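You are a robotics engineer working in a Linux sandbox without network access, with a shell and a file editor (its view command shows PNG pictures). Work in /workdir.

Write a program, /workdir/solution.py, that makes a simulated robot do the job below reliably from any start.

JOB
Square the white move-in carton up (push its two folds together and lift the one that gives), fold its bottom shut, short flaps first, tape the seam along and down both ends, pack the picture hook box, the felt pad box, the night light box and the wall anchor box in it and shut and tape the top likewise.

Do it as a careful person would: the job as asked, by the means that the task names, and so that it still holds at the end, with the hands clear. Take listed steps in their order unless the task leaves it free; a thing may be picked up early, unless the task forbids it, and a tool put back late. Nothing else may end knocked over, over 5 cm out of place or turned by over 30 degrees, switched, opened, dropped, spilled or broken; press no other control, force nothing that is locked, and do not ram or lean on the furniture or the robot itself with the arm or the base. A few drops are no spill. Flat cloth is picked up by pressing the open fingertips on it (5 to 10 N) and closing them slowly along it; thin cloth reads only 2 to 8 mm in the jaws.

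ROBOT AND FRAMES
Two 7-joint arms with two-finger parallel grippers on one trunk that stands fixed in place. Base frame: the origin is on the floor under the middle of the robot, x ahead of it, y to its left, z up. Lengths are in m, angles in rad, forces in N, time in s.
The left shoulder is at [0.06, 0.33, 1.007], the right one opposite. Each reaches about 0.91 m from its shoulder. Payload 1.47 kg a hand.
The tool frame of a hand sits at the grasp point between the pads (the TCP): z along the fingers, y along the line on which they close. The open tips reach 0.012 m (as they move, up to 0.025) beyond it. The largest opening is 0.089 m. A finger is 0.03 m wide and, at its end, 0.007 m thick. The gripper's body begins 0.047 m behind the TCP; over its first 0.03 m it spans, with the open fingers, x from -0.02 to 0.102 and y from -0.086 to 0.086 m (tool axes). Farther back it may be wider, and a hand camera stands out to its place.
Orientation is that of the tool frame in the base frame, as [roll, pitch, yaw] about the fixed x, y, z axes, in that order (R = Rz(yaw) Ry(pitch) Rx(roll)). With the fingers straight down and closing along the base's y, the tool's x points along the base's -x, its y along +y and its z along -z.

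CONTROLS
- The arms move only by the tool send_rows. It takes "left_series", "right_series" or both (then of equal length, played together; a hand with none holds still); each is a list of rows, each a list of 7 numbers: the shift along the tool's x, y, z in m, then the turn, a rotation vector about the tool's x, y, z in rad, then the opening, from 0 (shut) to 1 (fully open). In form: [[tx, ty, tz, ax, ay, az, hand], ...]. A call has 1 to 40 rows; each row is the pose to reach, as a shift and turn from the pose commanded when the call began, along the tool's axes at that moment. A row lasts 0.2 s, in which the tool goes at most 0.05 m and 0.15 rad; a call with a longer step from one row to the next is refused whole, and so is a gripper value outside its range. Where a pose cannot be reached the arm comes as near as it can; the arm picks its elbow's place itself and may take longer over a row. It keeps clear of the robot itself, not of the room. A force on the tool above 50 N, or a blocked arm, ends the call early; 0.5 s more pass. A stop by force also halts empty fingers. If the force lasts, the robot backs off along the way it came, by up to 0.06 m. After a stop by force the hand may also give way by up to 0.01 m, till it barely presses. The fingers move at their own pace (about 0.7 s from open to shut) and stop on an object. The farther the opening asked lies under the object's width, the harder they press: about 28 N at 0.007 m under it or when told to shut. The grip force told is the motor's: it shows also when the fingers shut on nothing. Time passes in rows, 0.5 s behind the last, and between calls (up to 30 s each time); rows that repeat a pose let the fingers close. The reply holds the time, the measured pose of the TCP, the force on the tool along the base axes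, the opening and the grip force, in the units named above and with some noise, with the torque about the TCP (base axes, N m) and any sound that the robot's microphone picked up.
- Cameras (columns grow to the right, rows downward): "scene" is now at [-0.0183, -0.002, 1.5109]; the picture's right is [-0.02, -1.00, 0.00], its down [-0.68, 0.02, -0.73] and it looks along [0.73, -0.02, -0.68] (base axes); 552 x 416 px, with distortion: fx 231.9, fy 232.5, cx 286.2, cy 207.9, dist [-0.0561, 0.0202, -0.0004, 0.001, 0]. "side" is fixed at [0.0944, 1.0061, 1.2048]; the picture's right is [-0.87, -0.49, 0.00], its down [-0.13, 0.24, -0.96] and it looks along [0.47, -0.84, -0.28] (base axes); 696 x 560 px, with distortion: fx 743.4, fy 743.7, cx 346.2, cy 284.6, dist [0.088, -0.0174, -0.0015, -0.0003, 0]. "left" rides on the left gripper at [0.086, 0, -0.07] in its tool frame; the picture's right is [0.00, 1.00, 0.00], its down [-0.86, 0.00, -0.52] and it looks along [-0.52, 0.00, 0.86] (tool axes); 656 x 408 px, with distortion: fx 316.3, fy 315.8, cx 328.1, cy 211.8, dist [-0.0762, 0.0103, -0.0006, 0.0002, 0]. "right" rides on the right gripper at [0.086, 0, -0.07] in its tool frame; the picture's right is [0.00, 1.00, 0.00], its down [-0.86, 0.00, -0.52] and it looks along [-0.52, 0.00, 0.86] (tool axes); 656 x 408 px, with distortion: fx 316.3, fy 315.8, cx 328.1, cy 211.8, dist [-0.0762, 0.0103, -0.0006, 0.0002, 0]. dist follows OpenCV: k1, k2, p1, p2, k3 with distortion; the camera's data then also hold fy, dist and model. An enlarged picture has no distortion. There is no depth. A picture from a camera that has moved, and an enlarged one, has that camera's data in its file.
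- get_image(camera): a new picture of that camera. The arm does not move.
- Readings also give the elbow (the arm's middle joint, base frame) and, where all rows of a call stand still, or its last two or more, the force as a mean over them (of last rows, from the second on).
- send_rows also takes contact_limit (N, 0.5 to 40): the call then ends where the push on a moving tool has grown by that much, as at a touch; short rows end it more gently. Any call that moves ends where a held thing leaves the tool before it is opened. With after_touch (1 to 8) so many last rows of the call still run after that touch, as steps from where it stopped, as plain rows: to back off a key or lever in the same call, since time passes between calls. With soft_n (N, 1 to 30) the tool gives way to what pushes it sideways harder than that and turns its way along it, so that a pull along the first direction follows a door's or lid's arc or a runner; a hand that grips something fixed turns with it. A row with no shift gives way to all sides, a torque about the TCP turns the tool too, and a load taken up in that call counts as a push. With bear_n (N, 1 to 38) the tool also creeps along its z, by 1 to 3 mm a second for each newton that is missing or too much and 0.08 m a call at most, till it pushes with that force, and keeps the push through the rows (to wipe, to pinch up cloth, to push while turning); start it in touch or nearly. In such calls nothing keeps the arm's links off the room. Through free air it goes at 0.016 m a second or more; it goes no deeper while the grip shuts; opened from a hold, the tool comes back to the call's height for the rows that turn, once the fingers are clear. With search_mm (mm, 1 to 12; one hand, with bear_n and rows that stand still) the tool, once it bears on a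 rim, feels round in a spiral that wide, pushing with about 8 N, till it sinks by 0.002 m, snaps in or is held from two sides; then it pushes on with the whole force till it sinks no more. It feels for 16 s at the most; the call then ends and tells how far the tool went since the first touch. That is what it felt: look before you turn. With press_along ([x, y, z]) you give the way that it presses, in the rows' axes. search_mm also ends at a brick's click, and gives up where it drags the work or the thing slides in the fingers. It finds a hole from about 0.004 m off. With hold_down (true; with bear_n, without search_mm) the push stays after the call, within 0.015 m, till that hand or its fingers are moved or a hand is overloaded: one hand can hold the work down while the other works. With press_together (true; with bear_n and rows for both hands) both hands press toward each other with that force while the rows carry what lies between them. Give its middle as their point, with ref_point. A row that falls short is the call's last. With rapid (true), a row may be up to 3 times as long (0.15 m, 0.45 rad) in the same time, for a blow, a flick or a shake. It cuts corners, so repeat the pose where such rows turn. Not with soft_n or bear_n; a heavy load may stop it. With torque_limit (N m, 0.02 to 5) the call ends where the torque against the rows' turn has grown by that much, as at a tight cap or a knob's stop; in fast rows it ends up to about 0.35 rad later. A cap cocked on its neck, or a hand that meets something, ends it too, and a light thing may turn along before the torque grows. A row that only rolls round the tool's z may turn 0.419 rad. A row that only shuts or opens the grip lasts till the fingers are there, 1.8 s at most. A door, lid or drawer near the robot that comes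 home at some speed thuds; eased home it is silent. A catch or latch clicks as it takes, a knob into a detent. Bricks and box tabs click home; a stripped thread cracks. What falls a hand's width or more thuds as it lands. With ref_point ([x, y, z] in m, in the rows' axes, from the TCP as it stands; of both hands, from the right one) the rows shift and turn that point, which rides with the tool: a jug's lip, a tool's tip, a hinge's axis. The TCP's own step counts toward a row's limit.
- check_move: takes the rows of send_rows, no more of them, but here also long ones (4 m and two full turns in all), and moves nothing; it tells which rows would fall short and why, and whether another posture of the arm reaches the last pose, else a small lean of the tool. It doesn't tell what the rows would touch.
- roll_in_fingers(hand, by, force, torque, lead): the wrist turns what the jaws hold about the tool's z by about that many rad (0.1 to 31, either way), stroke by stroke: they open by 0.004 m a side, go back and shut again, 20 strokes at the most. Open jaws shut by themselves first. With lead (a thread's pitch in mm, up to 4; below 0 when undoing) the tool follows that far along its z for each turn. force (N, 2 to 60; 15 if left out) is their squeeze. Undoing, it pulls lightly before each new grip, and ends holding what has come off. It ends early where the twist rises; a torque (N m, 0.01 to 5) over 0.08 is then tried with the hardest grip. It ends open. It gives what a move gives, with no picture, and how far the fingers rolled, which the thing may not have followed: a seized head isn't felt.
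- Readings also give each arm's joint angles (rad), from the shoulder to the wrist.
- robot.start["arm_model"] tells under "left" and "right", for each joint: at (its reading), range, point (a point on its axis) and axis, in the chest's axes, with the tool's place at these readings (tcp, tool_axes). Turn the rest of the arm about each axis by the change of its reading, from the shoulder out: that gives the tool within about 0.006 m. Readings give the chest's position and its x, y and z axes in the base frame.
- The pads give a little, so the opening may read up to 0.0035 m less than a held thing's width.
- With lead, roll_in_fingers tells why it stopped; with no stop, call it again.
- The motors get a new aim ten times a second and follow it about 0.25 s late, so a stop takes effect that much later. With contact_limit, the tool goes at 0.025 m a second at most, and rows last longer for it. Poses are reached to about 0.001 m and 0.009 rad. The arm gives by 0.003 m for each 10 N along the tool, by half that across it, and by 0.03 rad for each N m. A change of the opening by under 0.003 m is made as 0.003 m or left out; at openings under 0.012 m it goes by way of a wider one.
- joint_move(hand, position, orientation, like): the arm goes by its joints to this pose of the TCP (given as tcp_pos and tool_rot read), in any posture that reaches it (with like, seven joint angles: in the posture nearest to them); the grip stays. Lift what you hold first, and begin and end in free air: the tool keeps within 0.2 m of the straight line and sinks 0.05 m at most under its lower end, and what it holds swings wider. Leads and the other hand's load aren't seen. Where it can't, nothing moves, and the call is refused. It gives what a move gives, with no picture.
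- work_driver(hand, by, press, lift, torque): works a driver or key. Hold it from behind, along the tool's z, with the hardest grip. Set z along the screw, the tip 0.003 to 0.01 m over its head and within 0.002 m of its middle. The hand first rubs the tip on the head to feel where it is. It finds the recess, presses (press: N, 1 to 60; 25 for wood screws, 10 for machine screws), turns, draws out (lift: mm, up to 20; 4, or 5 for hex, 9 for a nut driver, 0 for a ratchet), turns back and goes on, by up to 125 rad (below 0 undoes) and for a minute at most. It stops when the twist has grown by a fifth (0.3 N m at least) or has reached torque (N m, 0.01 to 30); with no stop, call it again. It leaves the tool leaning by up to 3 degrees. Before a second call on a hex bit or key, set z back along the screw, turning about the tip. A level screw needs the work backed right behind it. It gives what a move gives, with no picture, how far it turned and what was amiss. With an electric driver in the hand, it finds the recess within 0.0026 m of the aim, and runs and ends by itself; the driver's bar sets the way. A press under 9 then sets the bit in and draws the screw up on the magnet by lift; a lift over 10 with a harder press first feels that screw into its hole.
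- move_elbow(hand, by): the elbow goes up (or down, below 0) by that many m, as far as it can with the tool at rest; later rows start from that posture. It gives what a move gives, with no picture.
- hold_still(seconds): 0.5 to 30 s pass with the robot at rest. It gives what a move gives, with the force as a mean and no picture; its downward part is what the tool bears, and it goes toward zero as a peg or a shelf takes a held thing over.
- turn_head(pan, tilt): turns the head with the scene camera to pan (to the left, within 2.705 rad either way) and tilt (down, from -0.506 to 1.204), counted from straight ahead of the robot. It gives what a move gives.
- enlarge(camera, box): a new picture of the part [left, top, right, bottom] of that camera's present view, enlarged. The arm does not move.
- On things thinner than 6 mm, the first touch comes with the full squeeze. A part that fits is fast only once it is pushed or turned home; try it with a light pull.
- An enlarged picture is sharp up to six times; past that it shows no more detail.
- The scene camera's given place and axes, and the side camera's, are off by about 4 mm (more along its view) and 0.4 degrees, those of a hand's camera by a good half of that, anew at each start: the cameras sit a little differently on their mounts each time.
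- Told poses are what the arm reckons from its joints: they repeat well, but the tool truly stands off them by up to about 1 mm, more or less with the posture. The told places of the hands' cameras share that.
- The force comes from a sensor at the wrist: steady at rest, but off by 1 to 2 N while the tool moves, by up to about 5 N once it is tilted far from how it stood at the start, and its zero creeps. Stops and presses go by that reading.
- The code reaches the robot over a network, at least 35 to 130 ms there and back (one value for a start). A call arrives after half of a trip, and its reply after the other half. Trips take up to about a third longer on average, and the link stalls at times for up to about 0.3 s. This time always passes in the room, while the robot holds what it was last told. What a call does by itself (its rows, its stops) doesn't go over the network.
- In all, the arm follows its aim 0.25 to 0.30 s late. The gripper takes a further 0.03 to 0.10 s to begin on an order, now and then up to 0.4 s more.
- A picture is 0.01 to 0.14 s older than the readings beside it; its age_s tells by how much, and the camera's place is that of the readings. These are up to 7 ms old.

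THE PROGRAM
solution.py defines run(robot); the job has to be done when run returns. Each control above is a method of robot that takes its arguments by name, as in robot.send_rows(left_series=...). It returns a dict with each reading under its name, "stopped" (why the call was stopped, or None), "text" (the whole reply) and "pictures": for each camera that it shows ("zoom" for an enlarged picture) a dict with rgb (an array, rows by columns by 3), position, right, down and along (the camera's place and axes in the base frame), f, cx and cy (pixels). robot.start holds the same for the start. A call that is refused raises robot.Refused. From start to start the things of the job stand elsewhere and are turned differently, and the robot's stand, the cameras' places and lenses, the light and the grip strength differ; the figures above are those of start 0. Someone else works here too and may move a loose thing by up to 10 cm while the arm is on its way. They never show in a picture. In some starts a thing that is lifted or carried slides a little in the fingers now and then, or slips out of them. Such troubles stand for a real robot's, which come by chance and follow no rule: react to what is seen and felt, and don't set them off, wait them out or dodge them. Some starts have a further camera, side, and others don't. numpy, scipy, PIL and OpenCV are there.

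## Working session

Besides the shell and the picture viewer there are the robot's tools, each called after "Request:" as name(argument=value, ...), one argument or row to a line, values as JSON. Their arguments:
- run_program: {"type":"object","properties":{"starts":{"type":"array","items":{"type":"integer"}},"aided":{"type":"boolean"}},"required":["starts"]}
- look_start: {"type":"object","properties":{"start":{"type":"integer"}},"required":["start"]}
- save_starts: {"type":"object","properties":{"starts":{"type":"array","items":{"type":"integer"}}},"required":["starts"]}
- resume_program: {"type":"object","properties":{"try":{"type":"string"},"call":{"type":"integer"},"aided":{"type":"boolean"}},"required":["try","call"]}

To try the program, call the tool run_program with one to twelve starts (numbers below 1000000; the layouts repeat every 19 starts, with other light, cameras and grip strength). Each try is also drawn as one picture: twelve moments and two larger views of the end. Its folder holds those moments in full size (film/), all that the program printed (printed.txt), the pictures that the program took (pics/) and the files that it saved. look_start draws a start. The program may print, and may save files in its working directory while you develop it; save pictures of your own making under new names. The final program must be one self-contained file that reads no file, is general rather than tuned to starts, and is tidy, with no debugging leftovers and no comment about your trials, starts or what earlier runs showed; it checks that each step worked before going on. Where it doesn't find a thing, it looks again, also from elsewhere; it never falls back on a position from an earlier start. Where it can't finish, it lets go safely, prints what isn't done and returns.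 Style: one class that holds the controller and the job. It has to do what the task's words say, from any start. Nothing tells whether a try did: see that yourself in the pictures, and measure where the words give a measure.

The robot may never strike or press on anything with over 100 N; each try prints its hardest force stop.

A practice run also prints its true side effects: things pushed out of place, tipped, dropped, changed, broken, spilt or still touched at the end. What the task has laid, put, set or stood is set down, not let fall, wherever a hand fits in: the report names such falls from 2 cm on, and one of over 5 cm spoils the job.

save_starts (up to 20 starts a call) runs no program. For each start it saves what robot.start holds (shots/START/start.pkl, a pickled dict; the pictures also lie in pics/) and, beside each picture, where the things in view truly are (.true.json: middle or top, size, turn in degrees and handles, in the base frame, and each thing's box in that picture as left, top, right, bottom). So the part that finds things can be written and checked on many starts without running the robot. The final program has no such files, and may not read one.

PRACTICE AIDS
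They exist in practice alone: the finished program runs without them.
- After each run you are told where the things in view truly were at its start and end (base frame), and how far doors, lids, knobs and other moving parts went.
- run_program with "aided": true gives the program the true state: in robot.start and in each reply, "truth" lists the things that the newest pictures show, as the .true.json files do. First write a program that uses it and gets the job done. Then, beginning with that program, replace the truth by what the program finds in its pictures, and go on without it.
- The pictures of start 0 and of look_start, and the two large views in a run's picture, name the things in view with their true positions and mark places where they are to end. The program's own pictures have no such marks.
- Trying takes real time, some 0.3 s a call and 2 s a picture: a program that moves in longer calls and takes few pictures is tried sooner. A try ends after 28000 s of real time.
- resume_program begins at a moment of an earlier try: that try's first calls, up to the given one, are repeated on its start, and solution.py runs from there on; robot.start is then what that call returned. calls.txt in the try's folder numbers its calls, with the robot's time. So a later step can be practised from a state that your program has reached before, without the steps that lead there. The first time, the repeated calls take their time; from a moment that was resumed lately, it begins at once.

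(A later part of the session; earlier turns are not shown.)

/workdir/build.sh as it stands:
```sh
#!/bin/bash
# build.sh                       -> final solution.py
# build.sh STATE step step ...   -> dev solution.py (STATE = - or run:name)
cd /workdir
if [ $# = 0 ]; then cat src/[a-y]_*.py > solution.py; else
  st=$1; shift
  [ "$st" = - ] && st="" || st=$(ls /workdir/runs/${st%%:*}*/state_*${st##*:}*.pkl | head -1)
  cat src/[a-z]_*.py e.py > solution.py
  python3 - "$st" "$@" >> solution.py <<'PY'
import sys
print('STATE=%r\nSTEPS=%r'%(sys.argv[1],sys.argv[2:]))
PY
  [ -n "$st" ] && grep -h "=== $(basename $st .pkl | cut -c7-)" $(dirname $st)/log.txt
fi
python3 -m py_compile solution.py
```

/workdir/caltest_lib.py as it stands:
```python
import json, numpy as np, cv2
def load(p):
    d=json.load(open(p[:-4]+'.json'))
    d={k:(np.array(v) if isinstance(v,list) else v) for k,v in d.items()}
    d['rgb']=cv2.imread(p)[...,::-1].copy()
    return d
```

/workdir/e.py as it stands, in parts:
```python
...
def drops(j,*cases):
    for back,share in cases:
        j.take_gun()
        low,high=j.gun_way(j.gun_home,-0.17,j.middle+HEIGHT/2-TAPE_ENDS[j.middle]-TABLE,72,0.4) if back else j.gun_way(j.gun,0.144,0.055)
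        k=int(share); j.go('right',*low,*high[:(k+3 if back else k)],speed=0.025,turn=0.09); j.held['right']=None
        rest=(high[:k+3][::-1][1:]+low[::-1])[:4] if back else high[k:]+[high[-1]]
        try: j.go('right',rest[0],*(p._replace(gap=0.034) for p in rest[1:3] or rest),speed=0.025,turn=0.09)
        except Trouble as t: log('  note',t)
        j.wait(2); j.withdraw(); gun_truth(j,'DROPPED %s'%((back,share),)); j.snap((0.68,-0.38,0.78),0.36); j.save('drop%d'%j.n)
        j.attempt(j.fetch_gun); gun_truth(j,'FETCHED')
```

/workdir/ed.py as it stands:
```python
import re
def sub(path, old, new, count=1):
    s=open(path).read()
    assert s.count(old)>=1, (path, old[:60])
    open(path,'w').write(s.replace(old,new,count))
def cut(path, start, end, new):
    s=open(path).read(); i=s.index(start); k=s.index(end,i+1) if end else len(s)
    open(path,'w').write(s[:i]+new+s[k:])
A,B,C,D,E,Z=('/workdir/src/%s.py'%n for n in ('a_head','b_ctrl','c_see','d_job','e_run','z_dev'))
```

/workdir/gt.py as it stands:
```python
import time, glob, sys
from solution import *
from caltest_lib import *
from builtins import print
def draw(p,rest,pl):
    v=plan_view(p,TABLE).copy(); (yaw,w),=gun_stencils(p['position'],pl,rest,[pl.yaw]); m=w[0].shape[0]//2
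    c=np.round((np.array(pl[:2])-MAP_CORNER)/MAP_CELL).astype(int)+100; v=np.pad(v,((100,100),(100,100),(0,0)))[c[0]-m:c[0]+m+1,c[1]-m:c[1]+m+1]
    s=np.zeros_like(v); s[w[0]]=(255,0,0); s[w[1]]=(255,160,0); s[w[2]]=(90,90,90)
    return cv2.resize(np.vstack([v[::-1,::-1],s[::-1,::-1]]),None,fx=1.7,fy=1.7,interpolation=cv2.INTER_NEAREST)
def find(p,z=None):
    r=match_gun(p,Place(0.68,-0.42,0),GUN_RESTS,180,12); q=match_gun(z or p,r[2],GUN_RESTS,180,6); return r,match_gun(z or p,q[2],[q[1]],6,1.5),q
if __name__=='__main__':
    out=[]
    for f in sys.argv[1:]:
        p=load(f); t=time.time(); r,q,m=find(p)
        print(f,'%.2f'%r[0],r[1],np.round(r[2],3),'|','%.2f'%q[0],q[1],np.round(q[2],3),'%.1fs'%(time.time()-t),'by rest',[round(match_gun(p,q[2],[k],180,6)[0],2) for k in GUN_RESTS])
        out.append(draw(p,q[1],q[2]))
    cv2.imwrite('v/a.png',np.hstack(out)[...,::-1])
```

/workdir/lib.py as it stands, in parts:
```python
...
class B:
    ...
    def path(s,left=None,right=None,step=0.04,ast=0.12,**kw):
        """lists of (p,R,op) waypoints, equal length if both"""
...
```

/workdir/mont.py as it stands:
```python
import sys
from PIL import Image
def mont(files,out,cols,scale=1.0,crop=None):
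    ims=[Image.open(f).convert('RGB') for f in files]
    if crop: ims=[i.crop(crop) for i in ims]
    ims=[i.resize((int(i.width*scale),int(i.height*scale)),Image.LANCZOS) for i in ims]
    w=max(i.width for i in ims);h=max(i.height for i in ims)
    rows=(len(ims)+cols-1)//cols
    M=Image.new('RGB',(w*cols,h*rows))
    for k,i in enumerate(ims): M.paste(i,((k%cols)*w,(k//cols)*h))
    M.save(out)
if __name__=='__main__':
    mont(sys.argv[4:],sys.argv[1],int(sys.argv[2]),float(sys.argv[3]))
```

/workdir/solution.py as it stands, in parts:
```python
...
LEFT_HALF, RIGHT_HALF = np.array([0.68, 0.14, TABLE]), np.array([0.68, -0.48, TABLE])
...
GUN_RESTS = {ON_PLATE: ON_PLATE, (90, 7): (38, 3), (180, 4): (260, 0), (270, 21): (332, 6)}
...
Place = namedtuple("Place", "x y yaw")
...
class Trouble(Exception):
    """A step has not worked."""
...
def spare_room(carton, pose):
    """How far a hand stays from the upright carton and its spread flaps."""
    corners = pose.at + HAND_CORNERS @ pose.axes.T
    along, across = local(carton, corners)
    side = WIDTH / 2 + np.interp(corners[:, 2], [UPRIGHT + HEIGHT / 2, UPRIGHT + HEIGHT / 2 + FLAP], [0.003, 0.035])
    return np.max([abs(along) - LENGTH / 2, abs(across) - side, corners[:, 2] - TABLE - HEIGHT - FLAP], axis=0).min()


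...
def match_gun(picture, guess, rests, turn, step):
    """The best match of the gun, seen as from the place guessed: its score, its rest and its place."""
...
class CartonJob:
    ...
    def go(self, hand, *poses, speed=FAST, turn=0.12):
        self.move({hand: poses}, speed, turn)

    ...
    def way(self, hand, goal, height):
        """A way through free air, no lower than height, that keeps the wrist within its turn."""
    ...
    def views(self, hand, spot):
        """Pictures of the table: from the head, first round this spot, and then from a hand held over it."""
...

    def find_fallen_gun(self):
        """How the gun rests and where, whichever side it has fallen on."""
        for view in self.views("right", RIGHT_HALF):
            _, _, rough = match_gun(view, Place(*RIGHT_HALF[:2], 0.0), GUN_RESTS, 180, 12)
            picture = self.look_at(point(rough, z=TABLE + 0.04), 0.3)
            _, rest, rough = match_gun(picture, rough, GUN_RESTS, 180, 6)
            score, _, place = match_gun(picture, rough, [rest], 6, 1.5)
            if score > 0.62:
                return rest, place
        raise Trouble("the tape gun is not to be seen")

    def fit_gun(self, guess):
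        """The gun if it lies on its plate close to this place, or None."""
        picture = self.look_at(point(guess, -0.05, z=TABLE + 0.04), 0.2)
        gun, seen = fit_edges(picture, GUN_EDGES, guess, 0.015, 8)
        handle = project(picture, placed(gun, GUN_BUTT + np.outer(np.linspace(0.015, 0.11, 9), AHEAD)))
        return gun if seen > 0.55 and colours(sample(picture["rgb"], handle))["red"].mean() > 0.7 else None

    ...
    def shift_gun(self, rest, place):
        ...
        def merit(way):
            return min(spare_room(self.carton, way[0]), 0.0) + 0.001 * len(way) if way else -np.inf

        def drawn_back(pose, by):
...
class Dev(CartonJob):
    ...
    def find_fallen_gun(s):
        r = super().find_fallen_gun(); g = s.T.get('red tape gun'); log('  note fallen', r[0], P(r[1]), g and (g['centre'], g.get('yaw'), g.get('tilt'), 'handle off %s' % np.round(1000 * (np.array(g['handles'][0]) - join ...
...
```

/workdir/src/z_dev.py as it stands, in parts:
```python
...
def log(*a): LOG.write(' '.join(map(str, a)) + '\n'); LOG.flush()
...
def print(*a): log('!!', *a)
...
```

Request:
run_program(
  starts=[141,142,143,144,145,146],
  aided=true,
)

```text
start 141: the program ran to its end; ended at 648 s after 251 calls; force stops 0; side effects: mk gun on the floor; picture: runs/099_start141/film.png
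truly, at the start (base frame, m): white move-in carton middle [0.69, -0.18, 0.742], turned -90.0 degrees; picture hook box middle [0.639, 0.158, 0.766], turned 39.0 degrees; white move-in carton inside top [0.645, -0.18, 0.818], turned -90.0 degrees; felt pad box middle [0.73, 0.23, 0.763], turned 39.0 degrees; night light box middle [0.577, 0.235, 0.768], turned 39.0 degrees; wall anchor box middle [0.667, 0.308, 0.765], turned 39.0 degrees; white move-in carton left bottom flap middle [0.605, -0.145, 0.748], turned to 0.0 degrees (shut 90.0, open 0.0); white move-in carton front bottom flap middle [0.601, -0.18, 0.742], turned to 0.0 degrees (shut 90.0, open 0.0); white move-in carton back bottom flap middle [0.601, -0.33, 0.751], turned to 0.0 degrees (shut 90.0, open 0.0); white move-in carton left wall middle [0.69, -0.145, 0.748], turned to 2.0 degrees (shut 90.0, open 0.0); white move-in carton right bottom flap middle [0.605, -0.365, 0.744], turned to -0.0 degrees (shut 90.0, open 0.0); white move-in carton back wall middle [0.69, -0.33, 0.751], turned to 178.0 degrees (shut 90.0, open 0.0)
truly, at the end (base frame, m): white move-in carton middle [0.606, -0.222, 0.866], turned -15.0 degrees; picture hook box middle [0.639, 0.158, 0.766], turned 39.0 degrees; white move-in carton inside top [0.625, -0.148, 0.911], turned -15.0 degrees; felt pad box middle [0.73, 0.23, 0.763], turned 39.0 degrees; night light box middle [0.577, 0.235, 0.768], turned 39.0 degrees; wall anchor box middle [0.667, 0.308, 0.765], turned 39.0 degrees
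truly, parts that move: white move-in carton left bottom flap turns from 90 (shut) to 0 (open) degrees: 0 at the start, 0 to 157.1 on the way, 95.1 at the end; white move-in carton front bottom flap turns from 90 (shut) to 0 (open) degrees: 0 at the start, -0.3 to 0.1 on the way, -0.3 at the end; white move-in carton back bottom flap turns from 90 (shut) to 0 (open) degrees: 0 at the start, -1.5 to 0 on the way, -1.5 at the end; white move-in carton left wall turns from 90 (shut) to 0 (open) degrees: 2 at the start, 2 to 135 on the way, 87.8 at the end; white move-in carton right bottom flap turns from 90 (shut) to 0 (open) degrees: -0 at the start, -0 to 149.5 on the way, 90.5 at the end; white move-in carton back wall turns from 90 (shut) to 0 (open) degrees: 178 at the start, 45 to 178 on the way, 92.2 at the end; white move-in carton back top flap turns from 90 (shut) to 0 (open) degrees: 0 at the start, 0 to 1.2 on the way, 1.2 at the end; white move-in carton front top flap turns from 90 (shut) to 0 (open) degrees: 0 at the start, 0 to 0.5 on the way, 0.4 at the end

start 142: the program ran to its end; ended at 1234 s after 507 calls; force stops 0; side effects: none; picture: runs/099_start142/film.png
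truly, at the start (base frame, m): white move-in carton middle [0.645, -0.234, 0.742], turned -100.0 degrees; picture hook box middle [0.69, 0.113, 0.766], turned -175.0 degrees; white move-in carton inside top [0.601, -0.226, 0.818], turned -100.0 degrees; felt pad box middle [0.575, 0.103, 0.763], turned -175.0 degrees; night light box middle [0.699, 0.013, 0.768], turned -175.0 degrees; wall anchor box middle [0.583, 0.003, 0.765], turned -175.0 degrees; white move-in carton front bottom flap middle [0.557, -0.219, 0.742], turned to 0.0 degrees (shut 90.0, open 0.0); white move-in carton left bottom flap middle [0.567, -0.185, 0.748], turned to 0.0 degrees (shut 90.0, open 0.0); white move-in carton back bottom flap middle [0.532, -0.366, 0.751], turned to 0.0 degrees (shut 90.0, open 0.0); spares board middle [0.637, 0.058, 0.744], turned -175.0 degrees; white move-in carton right bottom flap middle [0.53, -0.402, 0.744], turned to -0.0 degrees (shut 90.0, open 0.0); white move-in carton left wall middle [0.651, -0.199, 0.748], turned to 2.0 degrees (shut 90.0, open 0.0); white move-in carton back wall middle [0.62, -0.381, 0.751], turned to 178.0 degrees (shut 90.0, open 0.0)
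truly, at the end (base frame, m): white move-in carton middle [0.596, -0.262, 0.866], turned -11.0 degrees; picture hook box middle [0.69, 0.113, 0.766], turned -175.0 degrees; white move-in carton inside top [0.61, -0.186, 0.911], turned -11.0 degrees; felt pad box middle [0.575, 0.103, 0.763], turned -175.0 degrees; night light box middle [0.699, 0.013, 0.768], turned -175.0 degrees; wall anchor box middle [0.582, 0.008, 0.765], turned -176.0 degrees
truly, parts that move: white move-in carton front bottom flap turns from 90 (shut) to 0 (open) degrees: 0 at the start, -1 to 0 on the way, -1 at the end; white move-in carton left bottom flap turns from 90 (shut) to 0 (open) degrees: 0 at the start, 0 to 155.9 on the way, 94.5 at the end; white move-in carton back bottom flap turns from 90 (shut) to 0 (open) degrees: 0 at the start, -1.5 to 0 on the way, -1.4 at the end; white move-in carton right bottom flap turns from 90 (shut) to 0 (open) degrees: -0 at the start, -0 to 149.5 on the way, 90.5 at the end; white move-in carton left wall turns from 90 (shut) to 0 (open) degrees: 2 at the start, 2 to 135 on the way, 87.4 at the end; white move-in carton back wall turns from 90 (shut) to 0 (open) degrees: 178 at the start, 45 to 178 on the way, 92.6 at the end; white move-in carton back top flap turns from 90 (shut) to 0 (open) degrees: 0 at the start, 0 to 1.2 on the way, 1.2 at the end; white move-in carton front top flap turns from 90 (shut) to 0 (open) degrees: 0 at the start, -0.1 to 0.6 on the way, 0.5 at the end

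start 143: the program ran to its end; ended at 714 s after 275 calls; force stops 0; side effects: none; picture: runs/099_start143/film.png
truly, at the start (base frame, m): white move-in carton middle [0.655, -0.277, 0.742], turned -106.0 degrees; picture hook box middle [0.63, 0.131, 0.766], turned 78.0 degrees; white move-in carton inside top [0.612, -0.265, 0.818], turned -106.0 degrees; felt pad box middle [0.655, 0.245, 0.763], turned 78.0 degrees; night light box middle [0.533, 0.152, 0.768], turned 78.0 degrees; wall anchor box middle [0.557, 0.266, 0.765], turned 78.0 degrees; white move-in carton left bottom flap middle [0.583, -0.22, 0.748], turned to 0.0 degrees (shut 90.0, open 0.0); white move-in carton front bottom flap middle [0.569, -0.252, 0.742], turned to 0.0 degrees (shut 90.0, open 0.0); spares board middle [0.594, 0.198, 0.744], turned 78.0 degrees; white move-in carton back bottom flap middle [0.528, -0.396, 0.751], turned to 0.0 degrees (shut 90.0, open 0.0); white move-in carton right bottom flap middle [0.522, -0.431, 0.744], turned to -0.0 degrees (shut 90.0, open 0.0); white move-in carton left wall middle [0.664, -0.243, 0.748], turned to 2.0 degrees (shut 90.0, open 0.0); white move-in carton back wall middle [0.613, -0.421, 0.751], turned to 178.0 degrees (shut 90.0, open 0.0)
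truly, at the end (base frame, m): white move-in carton middle [0.61, -0.221, 0.866], turned -14.0 degrees; picture hook box middle [0.63, 0.131, 0.766], turned 78.0 degrees; white move-in carton inside top [0.628, -0.146, 0.911], turned -14.0 degrees; felt pad box middle [0.655, 0.245, 0.763], turned 78.0 degrees; night light box middle [0.533, 0.152, 0.768], turned 78.0 degrees; wall anchor box middle [0.557, 0.266, 0.765], turned 78.0 degrees
truly, parts that move: white move-in carton left bottom flap turns from 90 (shut) to 0 (open) degrees: 0 at the start, 0 to 156.2 on the way, 94.2 at the end; white move-in carton front bottom flap turns from 90 (shut) to 0 (open) degrees: 0 at the start, -0.1 to 0.2 on the way, -0.1 at the end; white move-in carton back bottom flap turns from 90 (shut) to 0 (open) degrees: 0 at the start, -1.5 to 0 on the way, -1.4 at the end; white move-in carton right bottom flap turns from 90 (shut) to 0 (open) degrees: -0 at the start, -0 to 152 on the way, 91.9 at the end; white move-in carton left wall turns from 90 (shut) to 0 (open) degrees: 2 at the start, 2 to 135 on the way, 87.4 at the end; white move-in carton back wall turns from 90 (shut) to 0 (open) degrees: 178 at the start, 45 to 178 on the way, 92.6 at the end; white move-in carton back top flap turns from 90 (shut) to 0 (open) degrees: 0 at the start, 0 to 1.6 on the way, 1.2 at the end; white move-in carton front top flap turns from 90 (shut) to 0 (open) degrees: 0 at the start, 0 to 0.4 on the way, 0.4 at the end

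start 144: the program ran to its end; ended at 638 s after 254 calls; force stops 0; side effects: mk gun on the floor; picture: runs/099_start144/film.png
truly, at the start (base frame, m): white move-in carton middle [0.59, -0.28, 0.742], turned -90.0 degrees; picture hook box middle [0.538, 0.032, 0.766], turned -79.0 degrees; white move-in carton inside top [0.545, -0.28, 0.818], turned -90.0 degrees; felt pad box middle [0.559, -0.082, 0.763], turned -79.0 degrees; night light box middle [0.636, 0.05, 0.768], turned -79.0 degrees; wall anchor box middle [0.657, -0.064, 0.765], turned -79.0 degrees; white move-in carton back bottom flap middle [0.501, -0.43, 0.751], turned to 0.0 degrees (shut 90.0, open 0.0); white move-in carton front bottom flap middle [0.501, -0.28, 0.742], turned to 0.0 degrees (shut 90.0, open 0.0); spares board middle [0.598, -0.016, 0.744], turned -79.0 degrees; white move-in carton left bottom flap middle [0.505, -0.245, 0.748], turned to 0.0 degrees (shut 90.0, open 0.0); white move-in carton right bottom flap middle [0.505, -0.465, 0.744], turned to -0.0 degrees (shut 90.0, open 0.0); white move-in carton back wall middle [0.59, -0.43, 0.751], turned to 178.0 degrees (shut 90.0, open 0.0); white move-in carton left wall middle [0.59, -0.245, 0.748], turned to 2.0 degrees (shut 90.0, open 0.0); white move-in carton right wall middle [0.59, -0.465, 0.744], turned to 2.0 degrees (shut 90.0, open 0.0); white move-in carton back top flap middle [0.679, -0.43, 0.751], turned to 0.0 degrees (shut 90.0, open 0.0); white move-in carton front top flap middle [0.679, -0.28, 0.742], turned to 0.0 degrees (shut 90.0, open 0.0)
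truly, at the end (base frame, m): white move-in carton middle [0.384, -0.296, 0.866], turned -38.0 degrees; picture hook box middle [0.538, 0.032, 0.766], turned -79.0 degrees; white move-in carton inside top [0.431, -0.236, 0.911], turned -38.0 degrees; felt pad box middle [0.559, -0.082, 0.763], turned -79.0 degrees; night light box middle [0.636, 0.05, 0.768], turned -79.0 degrees; wall anchor box middle [0.657, -0.064, 0.765], turned -79.0 degrees; white move-in carton front bottom flap middle [0.384, -0.296, 0.955], turned to 0.0 degrees (shut 90.0, open 0.0); white move-in carton right bottom flap middle [0.493, -0.282, 0.911], turned to 92.6 degrees (shut 90.0, open 0.0); white move-in carton right wall middle [0.522, -0.307, 0.866], turned to 87.4 degrees (shut 90.0, open 0.0)
truly, parts that move: white move-in carton back bottom flap turns from 90 (shut) to 0 (open) degrees: 0 at the start, -1.5 to 0 on the way, -1.4 at the end; white move-in carton front bottom flap turns from 90 (shut) to 0 (open) degrees: 0 at the start, 0 to 0.2 on the way, 0 at the end; white move-in carton left bottom flap turns from 90 (shut) to 0 (open) degrees: 0 at the start, 0 to 153.1 on the way, 92.7 at the end; white move-in carton right bottom flap turns from 90 (shut) to 0 (open) degrees: -0 at the start, -0 to 153 on the way, 92.6 at the end; white move-in carton back wall turns from 90 (shut) to 0 (open) degrees: 178 at the start, 45 to 178 on the way, 92.6 at the end; white move-in carton left wall turns from 90 (shut) to 0 (open) degrees: 2 at the start, 2 to 135 on the way, 87.4 at the end; white move-in carton right wall turns from 90 (shut) to 0 (open) degrees: 2 at the start, 2 to 135 on the way, 87.4 at the end; white move-in carton back top flap turns from 90 (shut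) to 0 (open) degrees: 0 at the start, 0 to 1.3 on the way, 1.1 at the end

start 145: the program ran to its end; ended at 487 s after 196 calls; force stops 0; side effects: none; picture: runs/099_start145/film.png
truly, at the start (base frame, m): picture hook box middle [0.62, 0.228, 0.766], turned -90.0 degrees; white move-in carton inside top [0.545, -0.28, 0.818], turned -90.0 degrees; felt pad box middle [0.62, 0.112, 0.763], turned -90.0 degrees; night light box middle [0.72, 0.228, 0.768], turned -90.0 degrees; wall anchor box middle [0.72, 0.112, 0.765], turned -90.0 degrees; white move-in carton left bottom flap middle [0.505, -0.245, 0.748], turned to 0.0 degrees (shut 90.0, open 0.0); white move-in carton front bottom flap middle [0.501, -0.28, 0.742], turned to 0.0 degrees (shut 90.0, open 0.0); white move-in carton left wall middle [0.59, -0.245, 0.748], turned to 2.0 degrees (shut 90.0, open 0.0); white move-in carton back bottom flap middle [0.501, -0.43, 0.751], turned to 0.0 degrees (shut 90.0, open 0.0); white move-in carton right bottom flap middle [0.505, -0.465, 0.744], turned to -0.0 degrees (shut 90.0, open 0.0); white move-in carton back wall middle [0.59, -0.43, 0.751], turned to 178.0 degrees (shut 90.0, open 0.0); white move-in carton left top flap middle [0.675, -0.245, 0.748], turned to 0.0 degrees (shut 90.0, open 0.0); white move-in carton front top flap middle [0.679, -0.28, 0.742], turned to 0.0 degrees (shut 90.0, open 0.0)
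truly, at the end (base frame, m): white move-in carton middle [0.554, -0.189, 0.866], turned -23.0 degrees; picture hook box middle [0.62, 0.228, 0.766], turned -90.0 degrees; white move-in carton inside top [0.584, -0.118, 0.911], turned -23.0 degrees; felt pad box middle [0.62, 0.112, 0.763], turned -90.0 degrees; night light box middle [0.72, 0.228, 0.768], turned -90.0 degrees; wall anchor box middle [0.72, 0.112, 0.765], turned -90.0 degrees
truly, parts that move: white move-in carton left bottom flap turns from 90 (shut) to 0 (open) degrees: 0 at the start, 0 to 159.1 on the way, 96.4 at the end; white move-in carton front bottom flap turns from 90 (shut) to 0 (open) degrees: 0 at the start, -0.1 to 0.1 on the way, -0.1 at the end; white move-in carton left wall turns from 90 (shut) to 0 (open) degrees: 2 at the start, 2 to 135 on the way, 88.1 at the end; white move-in carton back bottom flap turns from 90 (shut) to 0 (open) degrees: 0 at the start, -1.5 to 0 on the way, -1.5 at the end; white move-in carton right bottom flap turns from 90 (shut) to 0 (open) degrees: -0 at the start, -0 to 149.8 on the way, 90.5 at the end; white move-in carton back wall turns from 90 (shut) to 0 (open) degrees: 178 at the start, 45 to 178 on the way, 91.9 at the end; white move-in carton left top flap turns from 90 (shut) to 0 (open) degrees: 0 at the start, 0 to 0 on the way, -0 at the end; white move-in carton front top flap turns from 90 (shut) to 0 (open) degrees: 0 at the start, 0 to 0.5 on the way, 0.5 at the end

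start 146: the program ran to its end; ended at 685 s after 269 calls; force stops 0; side effects: mk gun on the floor; picture: runs/099_start146/film.png
truly, at the start (base frame, m): white move-in carton middle [0.6, -0.183, 0.742], turned -91.0 degrees; picture hook box middle [0.696, 0.106, 0.766], turned 179.0 degrees; white move-in carton inside top [0.556, -0.183, 0.818], turned -91.0 degrees; felt pad box middle [0.58, 0.109, 0.763], turned 179.0 degrees; night light box middle [0.694, 0.006, 0.768], turned 179.0 degrees; wall anchor box middle [0.578, 0.009, 0.765], turned 179.0 degrees; white move-in carton back bottom flap middle [0.51, -0.332, 0.751], turned to 0.0 degrees (shut 90.0, open 0.0); white move-in carton front bottom flap middle [0.512, -0.182, 0.742], turned to 0.0 degrees (shut 90.0, open 0.0); white move-in carton right bottom flap middle [0.513, -0.367, 0.744], turned to -0.0 degrees (shut 90.0, open 0.0); white move-in carton left bottom flap middle [0.516, -0.147, 0.748], turned to 0.0 degrees (shut 90.0, open 0.0); white move-in carton back wall middle [0.598, -0.333, 0.751], turned to 178.0 degrees (shut 90.0, open 0.0); white move-in carton right wall middle [0.598, -0.368, 0.744], turned to 2.0 degrees (shut 90.0, open 0.0); white move-in carton left wall middle [0.601, -0.148, 0.748], turned to 2.0 degrees (shut 90.0, open 0.0); white move-in carton back top flap middle [0.687, -0.334, 0.751], turned to 0.0 degrees (shut 90.0, open 0.0); white move-in carton front top flap middle [0.689, -0.184, 0.742], turned to 0.0 degrees (shut 90.0, open 0.0); white move-in carton right top flap middle [0.683, -0.369, 0.744], turned to -0.0 degrees (shut 90.0, open 0.0)
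truly, at the end (base frame, m): white move-in carton middle [0.598, -0.273, 0.866], turned -15.0 degrees; picture hook box middle [0.696, 0.106, 0.766], turned 179.0 degrees; white move-in carton inside top [0.618, -0.199, 0.911], turned -15.0 degrees; felt pad box middle [0.58, 0.109, 0.763], turned 179.0 degrees; night light box middle [0.694, 0.006, 0.768], turned 179.0 degrees; wall anchor box middle [0.578, 0.01, 0.765], turned 178.0 degrees; white move-in carton front bottom flap middle [0.598, -0.273, 0.955], turned to -0.1 degrees (shut 90.0, open 0.0)
truly, parts that move: white move-in carton back bottom flap turns from 90 (shut) to 0 (open) degrees: 0 at the start, -1.5 to 0.1 on the way, -1.5 at the end; white move-in carton front bottom flap turns from 90 (shut) to 0 (open) degrees: 0 at the start, -0.1 to 0.1 on the way, -0.1 at the end; white move-in carton right bottom flap turns from 90 (shut) to 0 (open) degrees: -0 at the start, -0 to 151 on the way, 91.4 at the end; white move-in carton left bottom flap turns from 90 (shut) to 0 (open) degrees: 0 at the start, 0 to 157.6 on the way, 95.5 at the end; white move-in carton back wall turns from 90 (shut) to 0 (open) degrees: 178 at the start, 45 to 178 on the way, 91.9 at the end; white move-in carton right wall turns from 90 (shut) to 0 (open) degrees: 2 at the start, 2 to 135 on the way, 88.1 at the end; white move-in carton left wall turns from 90 (shut) to 0 (open) degrees: 2 at the start, 2 to 135 on the way, 88.1 at the end; white move-in carton back top flap turns from 90 (shut) to 0 (open) degrees: 0 at the start, 0 to 1.5 on the way, 1.2 at the end
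```

```bash
cd /workdir; for d in runs/099_start*; do echo "## $d"; sed -n '/=== x6/,$p' $d/log.txt | grep "DROPPED\|FETCHED\|note fallen\|!!" | cut -c1-160 | awk '!s[$0]++' | head -22; done
```

```text
## runs/099_start141
  note DROPPED (0, 2) None carton [0.606, -0.222, 0.866] -15.0
  note fallen (270, 21) (0.6700,-0.3440,157.5) ([0.702, -0.36, 0.789], 157.0, 90, 'handle off [-2. -4.  1.]')
  note fallen (0, 0) (0.6740,-0.5480,-16.5) ([0.632, -0.546, 0.769], -17.0, 0, 'handle off [-6.  1.  0.]')
  note FETCHED None carton [0.606, -0.222, 0.866] -15.0
  note DROPPED (1, 0) None carton [0.606, -0.222, 0.866] -15.0
!! Trouble: the tape gun is not to be seen
## runs/099_start142
  note DROPPED (0, 2) None carton [0.596, -0.262, 0.866] -11.0
  note fallen (270, 21) (0.5380,-0.3040,159.0) ([0.676, -0.328, 0.769], -165.0, 0, 'handle off [102.  63.  -2.]')
  note fallen (270, 21) (0.5420,-0.3040,157.5) ([0.676, -0.328, 0.769], -165.0, 0, 'handle off [99. 66. -2.]')
!! Trouble: the tape gun does not get back to its place
  note fallen (270, 21) (0.5420,-0.3040,157.5) ([0.676, -0.328, 0.769], -165.0, 0, 'handle off [100.  66.  -2.]')
  note fallen (270, 21) (0.5420,-0.3080,159.0) ([0.676, -0.328, 0.769], -165.0, 0, 'handle off [99. 67. -2.]')
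## runs/099_start143
  note DROPPED (0, 2) None carton [0.608, -0.224, 0.866] -15.0
  note fallen (270, 21) (0.6740,-0.3360,156.0) ([0.706, -0.353, 0.789], 154.0, 90, 'handle off [-3. -5.  1.]')
  note fallen (0, 0) (0.6660,-0.5720,-22.5) ([0.627, -0.568, 0.769], -23.0, 0, 'handle off [-3. -1.  0.]')
  note FETCHED ([0.676, -0.624, 0.769], 7.0, 0, [0.586, -0.653, 0.769]) carton [0.608, -0.224, 0.866] -15.0
  note DROPPED (1, 0) ([0.499, -0.344, 0.769], -31.0, 0, [0.409, -0.312, 0.769]) carton [0.608, -0.224, 0.866] -15.0
  note fallen (0, 0) (0.5340,-0.3520,-30.0) ([0.499, -0.344, 0.769], -31.0, 0, 'handle off [-1. -2.  0.]')
  note FETCHED ([0.678, -0.624, 0.769], 7.0, 0, [0.587, -0.652, 0.769]) carton [0.608, -0.224, 0.866] -15.0
  note DROPPED (0, 4) None carton [0.61, -0.221, 0.866] -14.0
!! Trouble: the tape gun is not to be seen
## runs/099_start144
  note DROPPED (0, 2) ([0.608, -0.484, 0.789], 157.0, 90, [0.694, -0.52, 0.772]) carton [0.524, -0.372, 0.866] -15.0
  note fallen (270, 21) (0.5740,-0.4720,154.5) ([0.608, -0.484, 0.789], 157.0, 90, 'handle off [3. 7. 1.]')
  note fallen (0, 0) (0.6260,-0.5800,-18.0) ([0.588, -0.576, 0.769], -18.0, 0, 'handle off [-1.  0.  0.]')
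  note FETCHED ([0.6, -0.619, 0.769], 15.0, 0, [0.515, -0.66, 0.769]) carton [0.385, -0.345, 0.866] -41.0
  note DROPPED (1, 0) None carton [0.384, -0.296, 0.866] -38.0
!! Trouble: the tape gun is not to be seen
## runs/099_start145
  note DROPPED (0, 2) None carton [0.554, -0.189, 0.866] -23.0
!! Trouble: the tape gun is not to be seen
## runs/099_start146
  note DROPPED (0, 2) None carton [0.598, -0.273, 0.866] -15.0
  note fallen (270, 21) (0.6340,-0.3760,154.5) ([0.666, -0.388, 0.789], 155.0, 90, 'handle off [-0.  4.  1.]')
  note fallen (0, 0) (0.6740,-0.5400,-18.0) ([0.631, -0.536, 0.769], -18.0, 0, 'handle off [-6.  0.  0.]')
  note FETCHED None carton [0.598, -0.273, 0.866] -15.0
  note DROPPED (1, 0) None carton [0.598, -0.273, 0.866] -15.0
!! Trouble: the tape gun is not to be seen
```

```bash
cd /workdir; cat > dp.py <<'EOF'
import sys,re,glob,os
# pictures taken right after each deliberate drop
out=[]
for d in sorted(glob.glob('runs/%s_start*'%sys.argv[1])):
    calls=[l.split() for l in open(d+'/calls.txt')]; pc=[int(c[0]) for c in calls if c[-1] in('enlarge','get_image')]
    pics=sorted(f for f in glob.glob(d+'/pics/*.png') if '/000_' not in f); pics.sort(key=lambda f:int(os.path.basename(f).split('_')[0]))
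    m=dict(zip(pc,pics))
    for n in re.findall(r'=== drop(\d+)',open(d+'/log.txt').read()): out.append(m[int(n)])
print(' '.join(out))
EOF
python3 dp.py 099; python3 mont.py v/a.png 4 0.8 $(python3 dp.py 099); sed -n '/FETCHED/,/DROPPED/p' runs/099_start141/log.txt | cut -c1-170
```

```text
runs/099_start141/pics/160_zoom.png runs/099_start141/pics/209_zoom.png runs/099_start142/pics/158_zoom.png runs/099_start143/pics/148_zoom.png runs/099_start143/pics/199_zoom.png runs/099_start143/pics/233_zoom.png runs/099_start144/pics/159_zoom.png runs/099_start144/pics/210_zoom.png runs/099_start145/pics/147_zoom.png runs/099_start146/pics/176_zoom.png runs/099_start146/pics/227_zoom.png
  note FETCHED None carton [0.606, -0.222, 0.866] -15.0
159 R0.678,-0.542,0.907 F0.2,0.1,0.0 | 
  fit 84 (0.7594,-0.5136,1.4) -> (0.7582,-0.5120,1.0) seen 0.81 0.2s
161 R0.676,-0.539,0.811 F0.5,-0.2,0.5 | 
162 R0.676,-0.540,0.776 F-0.2,0.2,-0.6 | 
163 R0.676,-0.540,0.776 F0.7,1.4,-1.1 w0.0219 | gun=0.719,-0.522,0.769/0/0
  note pitch 0 grip 28.4
165 R0.402,-0.292,0.959 F-0.5,1.1,4.3 w0.0219 | 
166 R0.444,-0.363,0.794 F-0.7,0.7,-0.4 heard: thud, thud | 
167 | 
  where
=== trouble167 call 167 t=421 carton (0.6260,-0.1455,-14.9) L-0.7,-0.1,-0.0,1.8,-0.0,1.4,-0.8 R-0.9,0.2,0.5,2.5,1.1,0.8,-0.9
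168 R0.444,-0.362,0.795 F-0.4,0.6,-0.3 | 
169 R0.443,-0.362,0.855 F-0.1,0.5,-0.7 | 
170 R0.381,-0.641,1.081 F-0.2,-0.1,-0.3 | 
  note DROPPED (1, 0) None carton [0.606, -0.222, 0.866] -15.0
```

View /workdir/v/a.png

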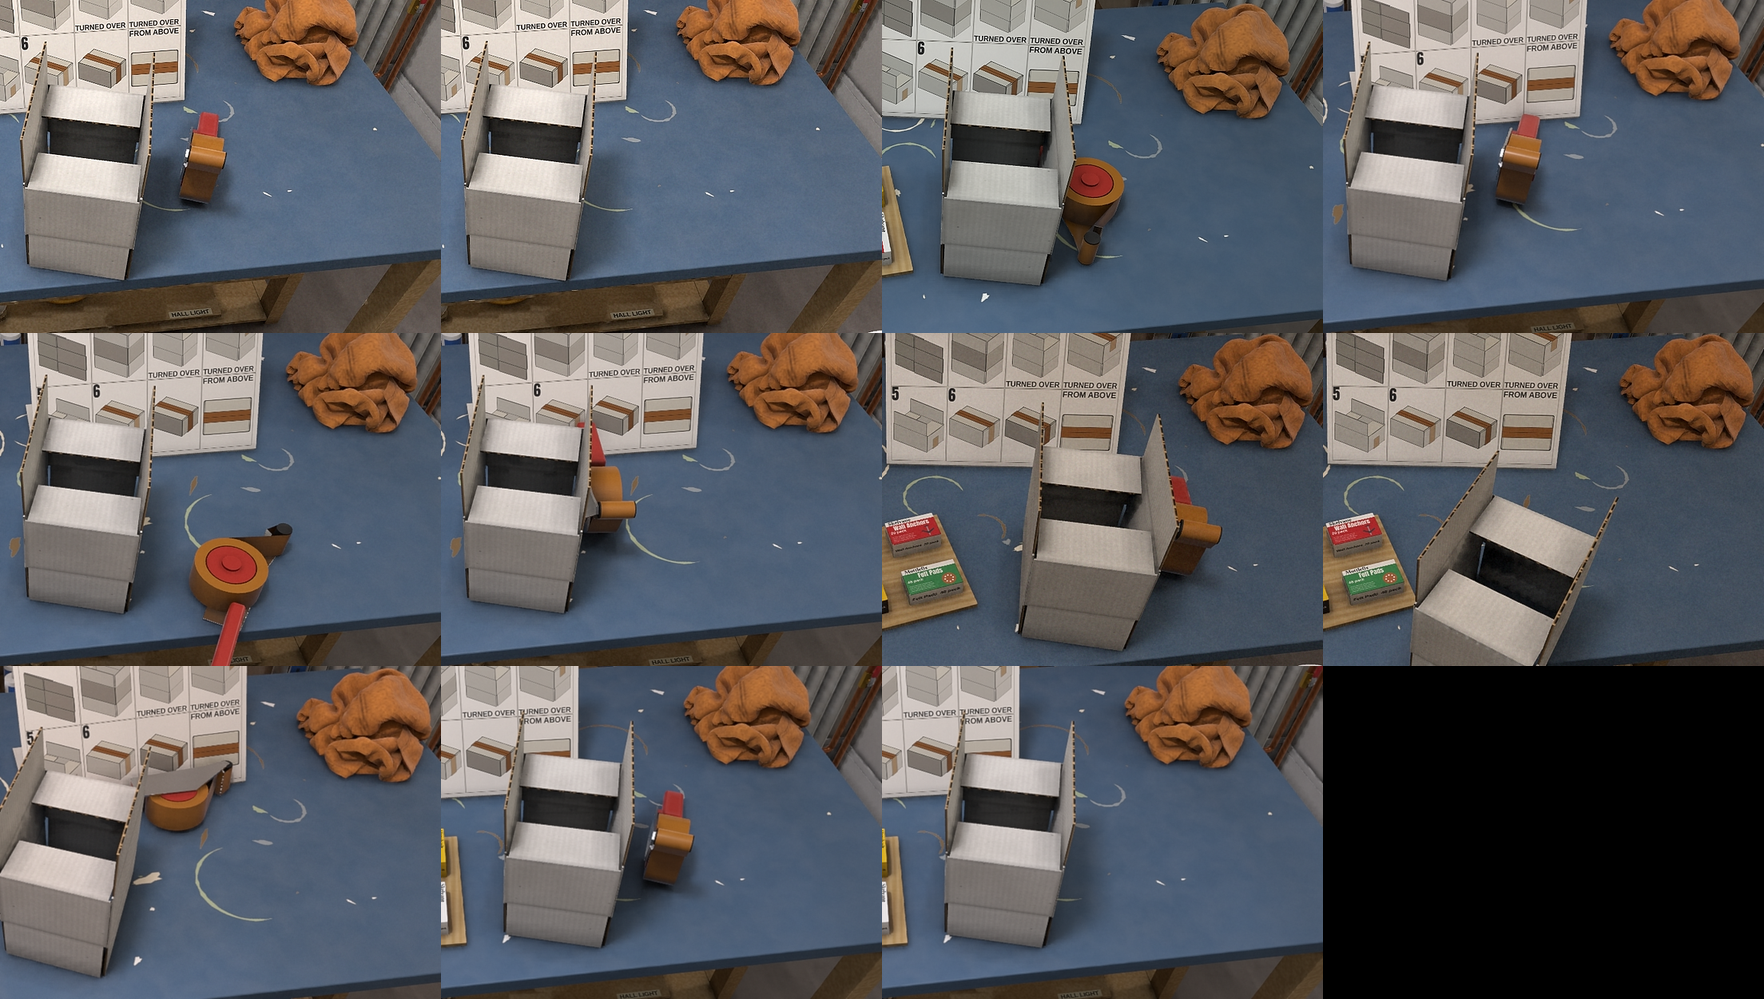

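```bash
cd /workdir; sed -n '/DROPPED (0, 2)/,/FETCHED/p' runs/099_start144/log.txt | cut -c1-170 | head -20; for s in 142 143 145; do ls runs/099_start$s/pics/*right.png | tail -1; done; python3 gt.py runs/099_start142/pics/158_zoom.png runs/099_start143/pics/233_zoom.png $(ls runs/099_start143/pics/*right.png | tail -1) runs/099_start145/pics/147_zoom.png $(ls runs/099_start145/pics/*right.png | tail -1) runs/099_start141/pics/160_zoom.png runs/099_start141/pics/209_zoom.png | cut -c10-
```

```text
  note DROPPED (0, 2) ([0.608, -0.484, 0.789], 157.0, 90, [0.694, -0.52, 0.772]) carton [0.524, -0.372, 0.866] -15.0
=== drop129 call 129 t=304 carton (0.5460,-0.2965,-14.7) L-0.9,-0.1,0.1,1.8,0.0,1.4,-0.8 R-1.0,-0.1,0.2,1.8,0.0,1.4,-0.8
  fit 80 (0.6340,-0.6008,15.3) -> (0.6183,-0.5877,22.5) seen 0.05 0.1s
  note fallen (270, 21) (0.5740,-0.4720,154.5) ([0.608, -0.484, 0.789], 157.0, 90, 'handle off [3. 7. 1.]')
133 R0.665,-0.515,0.940 F0.2,0.3,0.5 | 
134 R0.666,-0.514,0.840 F0.0,-0.1,0.2 | 
135 R0.666,-0.515,0.790 F0.1,0.1,-0.1 | 
136 R0.666,-0.515,0.790 F0.5,-0.3,-1.8 w0.0340 | gun=0.607,-0.487,0.789/154/90
137 R0.698,-0.474,0.790 F0.5,-0.6,-0.3 w0.0340 | leaf=0.925,-0.258,0.873/-99/0 gun=0.655,-0.524,0.789/-131/90
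138 R0.541,-0.510,0.802 F0.1,-0.4,0.9 w0.0340 | C=0.380,-0.347,0.866/-43/90 kbf=-1 gun=0.601,-0.535,0.797/-35/53
139 R0.538,-0.518,0.792 F0.6,0.3,1.3 w0.0340 | gun=0.600,-0.537,0.787/-35/29
140 R0.538,-0.518,0.791 F0.6,0.0,1.2 | gun=0.598,-0.546,0.778/-39/12
141 R0.517,-0.600,0.792 F0.4,-0.1,-0.1 | gun=0.588,-0.576,0.769/-18/0
142 R0.444,-0.621,1.070 F0.1,-0.4,0.0 | 
143 R0.380,-0.640,1.080 F0.3,0.2,-0.3 | 
144 R0.380,-0.640,1.080 F-0.2,0.1,-0.2 JOINTMOVE | 
  fit 81 (0.6340,-0.6008,15.3) -> (0.6160,-0.5929,6.2) seen 0.40 0.1s
  note fallen (0, 0) (0.6260,-0.5800,-18.0) ([0.588, -0.576, 0.769], -18.0, 0, 'handle off [-1.  0.  0.]')
  fit 82 (0.6260,-0.5800,-18.0) -> (0.6260,-0.5774,-16.7) seen 1.00 0.1s
149 R0.459,-0.553,0.921 F0.2,-0.2,-0.3 | 
runs/099_start142/pics/142_right.png
runs/099_start143/pics/314_right.png
runs/099_start145/pics/228_right.png
start142/pics/158_zoom.png 0.65 (270, 21) [  0.526  -0.288 156.   ] | 0.65 (270, 21) [  0.538  -0.308 159.   ] 6.0s by rest [0.58, 0.56, 0.47, 0.65]
start143/pics/233_zoom.png 0.58 (270, 21) [  0.69   -0.268 156.   ] | 0.63 (270, 21) [  0.69   -0.292 163.5  ] 5.2s by rest [0.41, 0.52, 0.5, 0.63]
start143/pics/314_right.png 0.71 (270, 21) [  0.702  -0.232 168.   ] | 0.78 (270, 21) [  0.69   -0.272 184.5  ] 6.1s by rest [0.62, 0.68, 0.6, 0.78]
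start145/pics/147_zoom.png 0.49 (270, 21) [  0.686  -0.28  156.   ] | 0.49 (270, 21) [  0.686  -0.296 159.   ] 6.1s by rest [0.41, 0.45, 0.45, 0.49]
start145/pics/228_right.png 0.80 (180, 4) [  0.83   -0.332 -84.   ] | 0.80 (180, 4) [  0.814  -0.34  -90.   ] 6.2s by rest [0.57, 0.45, 0.79, 0.62]
start141/pics/160_zoom.png 0.78 (270, 21) [  0.662  -0.34  156.   ] | 0.80 (270, 21) [  0.662  -0.348 156.   ] 6.1s by rest [0.41, 0.68, 0.48, 0.8]
start141/pics/209_zoom.png 0.17 (90, 7) [  0.926  -0.584 144.   ] | 0.23 (90, 7) [  0.894  -0.56  145.5  ] 6.1s by rest [0.13, 0.22, 0.13, 0.22]
```

View /workdir/v/a.png

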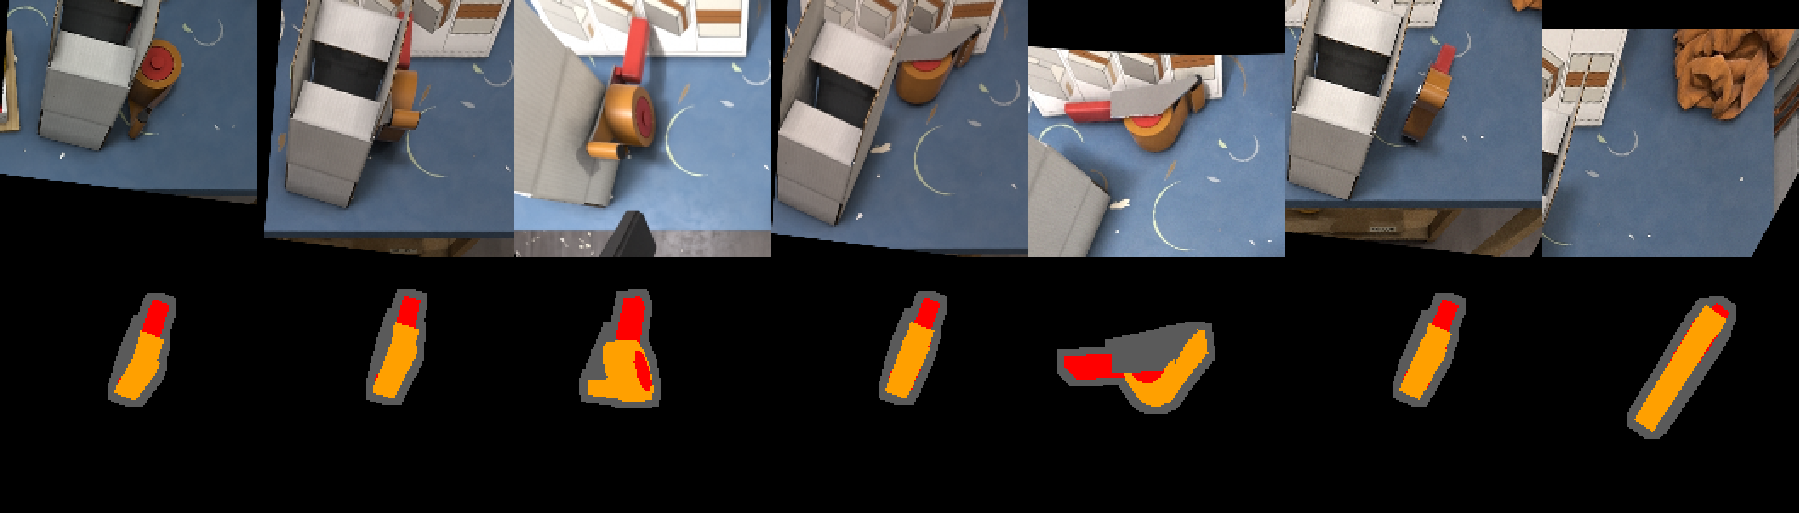

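```bash
cd /workdir; cat > tmp_edit.py <<'EOF'
from ed import *
cut(C,'    def find_fallen_gun(','    def fit_gun(','''    def find_fallen_gun(self):
        """How the gun rests and where, whichever side it has fallen on."""
        matches = []
        for view in self.views("right", RIGHT_HALF):
            _, _, place = match_gun(view, Place(*RIGHT_HALF[:2], 0.0), GUN_RESTS, 180, 12)
            _, rest, place = match_gun(view, place, GUN_RESTS, 180, 6)
            matches.append(match_gun(view, place, [rest], 6, 1.5))
            if matches[-1][0] > 0.74:
                break
        score, rest, place = max(matches)
        if score < 0.6:
            raise Trouble("the tape gun is not to be seen")
        return rest, place

''')
sub(D,'''            return min(spare_room(self.carton, way[0]), 0.0) + 0.001 * len(way) if way else -np.inf
''','''            rooms = [min(spare_room(self.carton, pose), 0.02) for pose in way]
            return rooms[0] + min(rooms) + 0.001 * len(way) if way else -np.inf
''')
sub('/workdir/e.py','''j.go('right',rest[0],*(p._replace(gap=0.034) for p in rest[1:3] or rest),speed=0.025,turn=0.09)''','''j.go('right',rest[0],rest[min(1,len(rest)-1)]._replace(gap=0.034),speed=0.025,turn=0.09)''')
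EOF
python3 tmp_edit.py; grep -h "=== drop" runs/099_start14[2345]/log.txt | cut -c1-30; ./build.sh 099_start144:drop129 'attempt(j.fetch_gun)' 'gun_truth(j,"FETCHED")' ; sed -i "s/'attempt(j.fetch_gun)'/'j.attempt(j.fetch_gun)'/" solution.py; tail -1 solution.py
```

```text
=== drop127 call 127 t=301 car
=== drop118 call 118 t=291 car
=== drop164 call 164 t=412 car
=== drop196 call 196 t=486 car
=== drop129 call 129 t=304 car
=== drop175 call 175 t=421 car
=== drop117 call 117 t=290 car
=== drop129 call 129 t=304 carton (0.5460,-0.2965,-14.7) L-0.9,-0.1,0.1,1.8,0.0,1.4,-0.8 R-1.0,-0.1,0.2,1.8,0.0,1.4,-0.8
STEPS=['j.attempt(j.fetch_gun)', 'gun_truth(j,"FETCHED")']
```

Request:
resume_program(
  try="099_start144",
  call=129,
  aided=true,
)

```text
start 144: the program ran to its end; ended at 1475 s after 437 calls; force stops 0; side effects: none; picture: runs/100_start144/film.png
truly, at the start (base frame, m): white move-in carton middle [0.59, -0.28, 0.742], turned -90.0 degrees; picture hook box middle [0.538, 0.032, 0.766], turned -79.0 degrees; white move-in carton inside top [0.545, -0.28, 0.818], turned -90.0 degrees; felt pad box middle [0.559, -0.082, 0.763], turned -79.0 degrees; night light box middle [0.636, 0.05, 0.768], turned -79.0 degrees; wall anchor box middle [0.657, -0.064, 0.765], turned -79.0 degrees; white move-in carton back bottom flap middle [0.501, -0.43, 0.751], turned to 0.0 degrees (shut 90.0, open 0.0); white move-in carton front bottom flap middle [0.501, -0.28, 0.742], turned to 0.0 degrees (shut 90.0, open 0.0); spares board middle [0.598, -0.016, 0.744], turned -79.0 degrees; white move-in carton left bottom flap middle [0.505, -0.245, 0.748], turned to 0.0 degrees (shut 90.0, open 0.0); white move-in carton right bottom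 flap middle [0.505, -0.465, 0.744], turned to -0.0 degrees (shut 90.0, open 0.0); white move-in carton back wall middle [0.59, -0.43, 0.751], turned to 178.0 degrees (shut 90.0, open 0.0); white move-in carton left wall middle [0.59, -0.245, 0.748], turned to 2.0 degrees (shut 90.0, open 0.0); white move-in carton right wall middle [0.59, -0.465, 0.744], turned to 2.0 degrees (shut 90.0, open 0.0); white move-in carton back top flap middle [0.679, -0.43, 0.751], turned to 0.0 degrees (shut 90.0, open 0.0); white move-in carton front top flap middle [0.679, -0.28, 0.742], turned to 0.0 degrees (shut 90.0, open 0.0)
truly, at the end (base frame, m): white move-in carton middle [0.524, -0.372, 0.866], turned -15.0 degrees; picture hook box middle [0.538, 0.032, 0.766], turned -79.0 degrees; white move-in carton inside top [0.543, -0.298, 0.911], turned -15.0 degrees; felt pad box middle [0.559, -0.082, 0.763], turned -79.0 degrees; night light box middle [0.636, 0.05, 0.768], turned -79.0 degrees; wall anchor box middle [0.657, -0.064, 0.765], turned -79.0 degrees; white move-in carton front bottom flap middle [0.524, -0.372, 0.955], turned to 0.0 degrees (shut 90.0, open 0.0); red tape gun middle [0.623, -0.512, 0.789], turned 158.0 degrees; white move-in carton left bottom flap middle [0.474, -0.281, 0.911], turned to 92.8 degrees (shut 90.0, open 0.0); white move-in carton front top flap middle [0.524, -0.372, 0.778], turned to 0.3 degrees (shut 90.0, open 0.0); white move-in carton left wall middle [0.438, -0.27, 0.866], turned to 87.7 degrees (shut 90.0, open 0.0); white move-in carton right bottom flap middle [0.618, -0.316, 0.911], turned to 92.7 degrees (shut 90.0, open 0.0)
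truly, parts that move: white move-in carton back bottom flap turns from 90 (shut) to 0 (open) degrees: 0 at the start, -1.5 to 0 on the way, -1.5 at the end; white move-in carton front bottom flap turns from 90 (shut) to 0 (open) degrees: 0 at the start, 0 to 0.2 on the way, 0 at the end; white move-in carton left bottom flap turns from 90 (shut) to 0 (open) degrees: 0 at the start, 0 to 153.1 on the way, 92.8 at the end; white move-in carton right bottom flap turns from 90 (shut) to 0 (open) degrees: -0 at the start, -0 to 153 on the way, 92.7 at the end; white move-in carton back wall turns from 90 (shut) to 0 (open) degrees: 178 at the start, 45 to 178 on the way, 92.3 at the end; white move-in carton left wall turns from 90 (shut) to 0 (open) degrees: 2 at the start, 2 to 135 on the way, 87.7 at the end; white move-in carton right wall turns from 90 (shut) to 0 (open) degrees: 2 at the start, 2 to 135 on the way, 87.7 at the end; white move-in carton back top flap turns from 90 (shut) to 0 (open) degrees: 0 at the start, 0 to 1.3 on the way, 1.1 at the end
```

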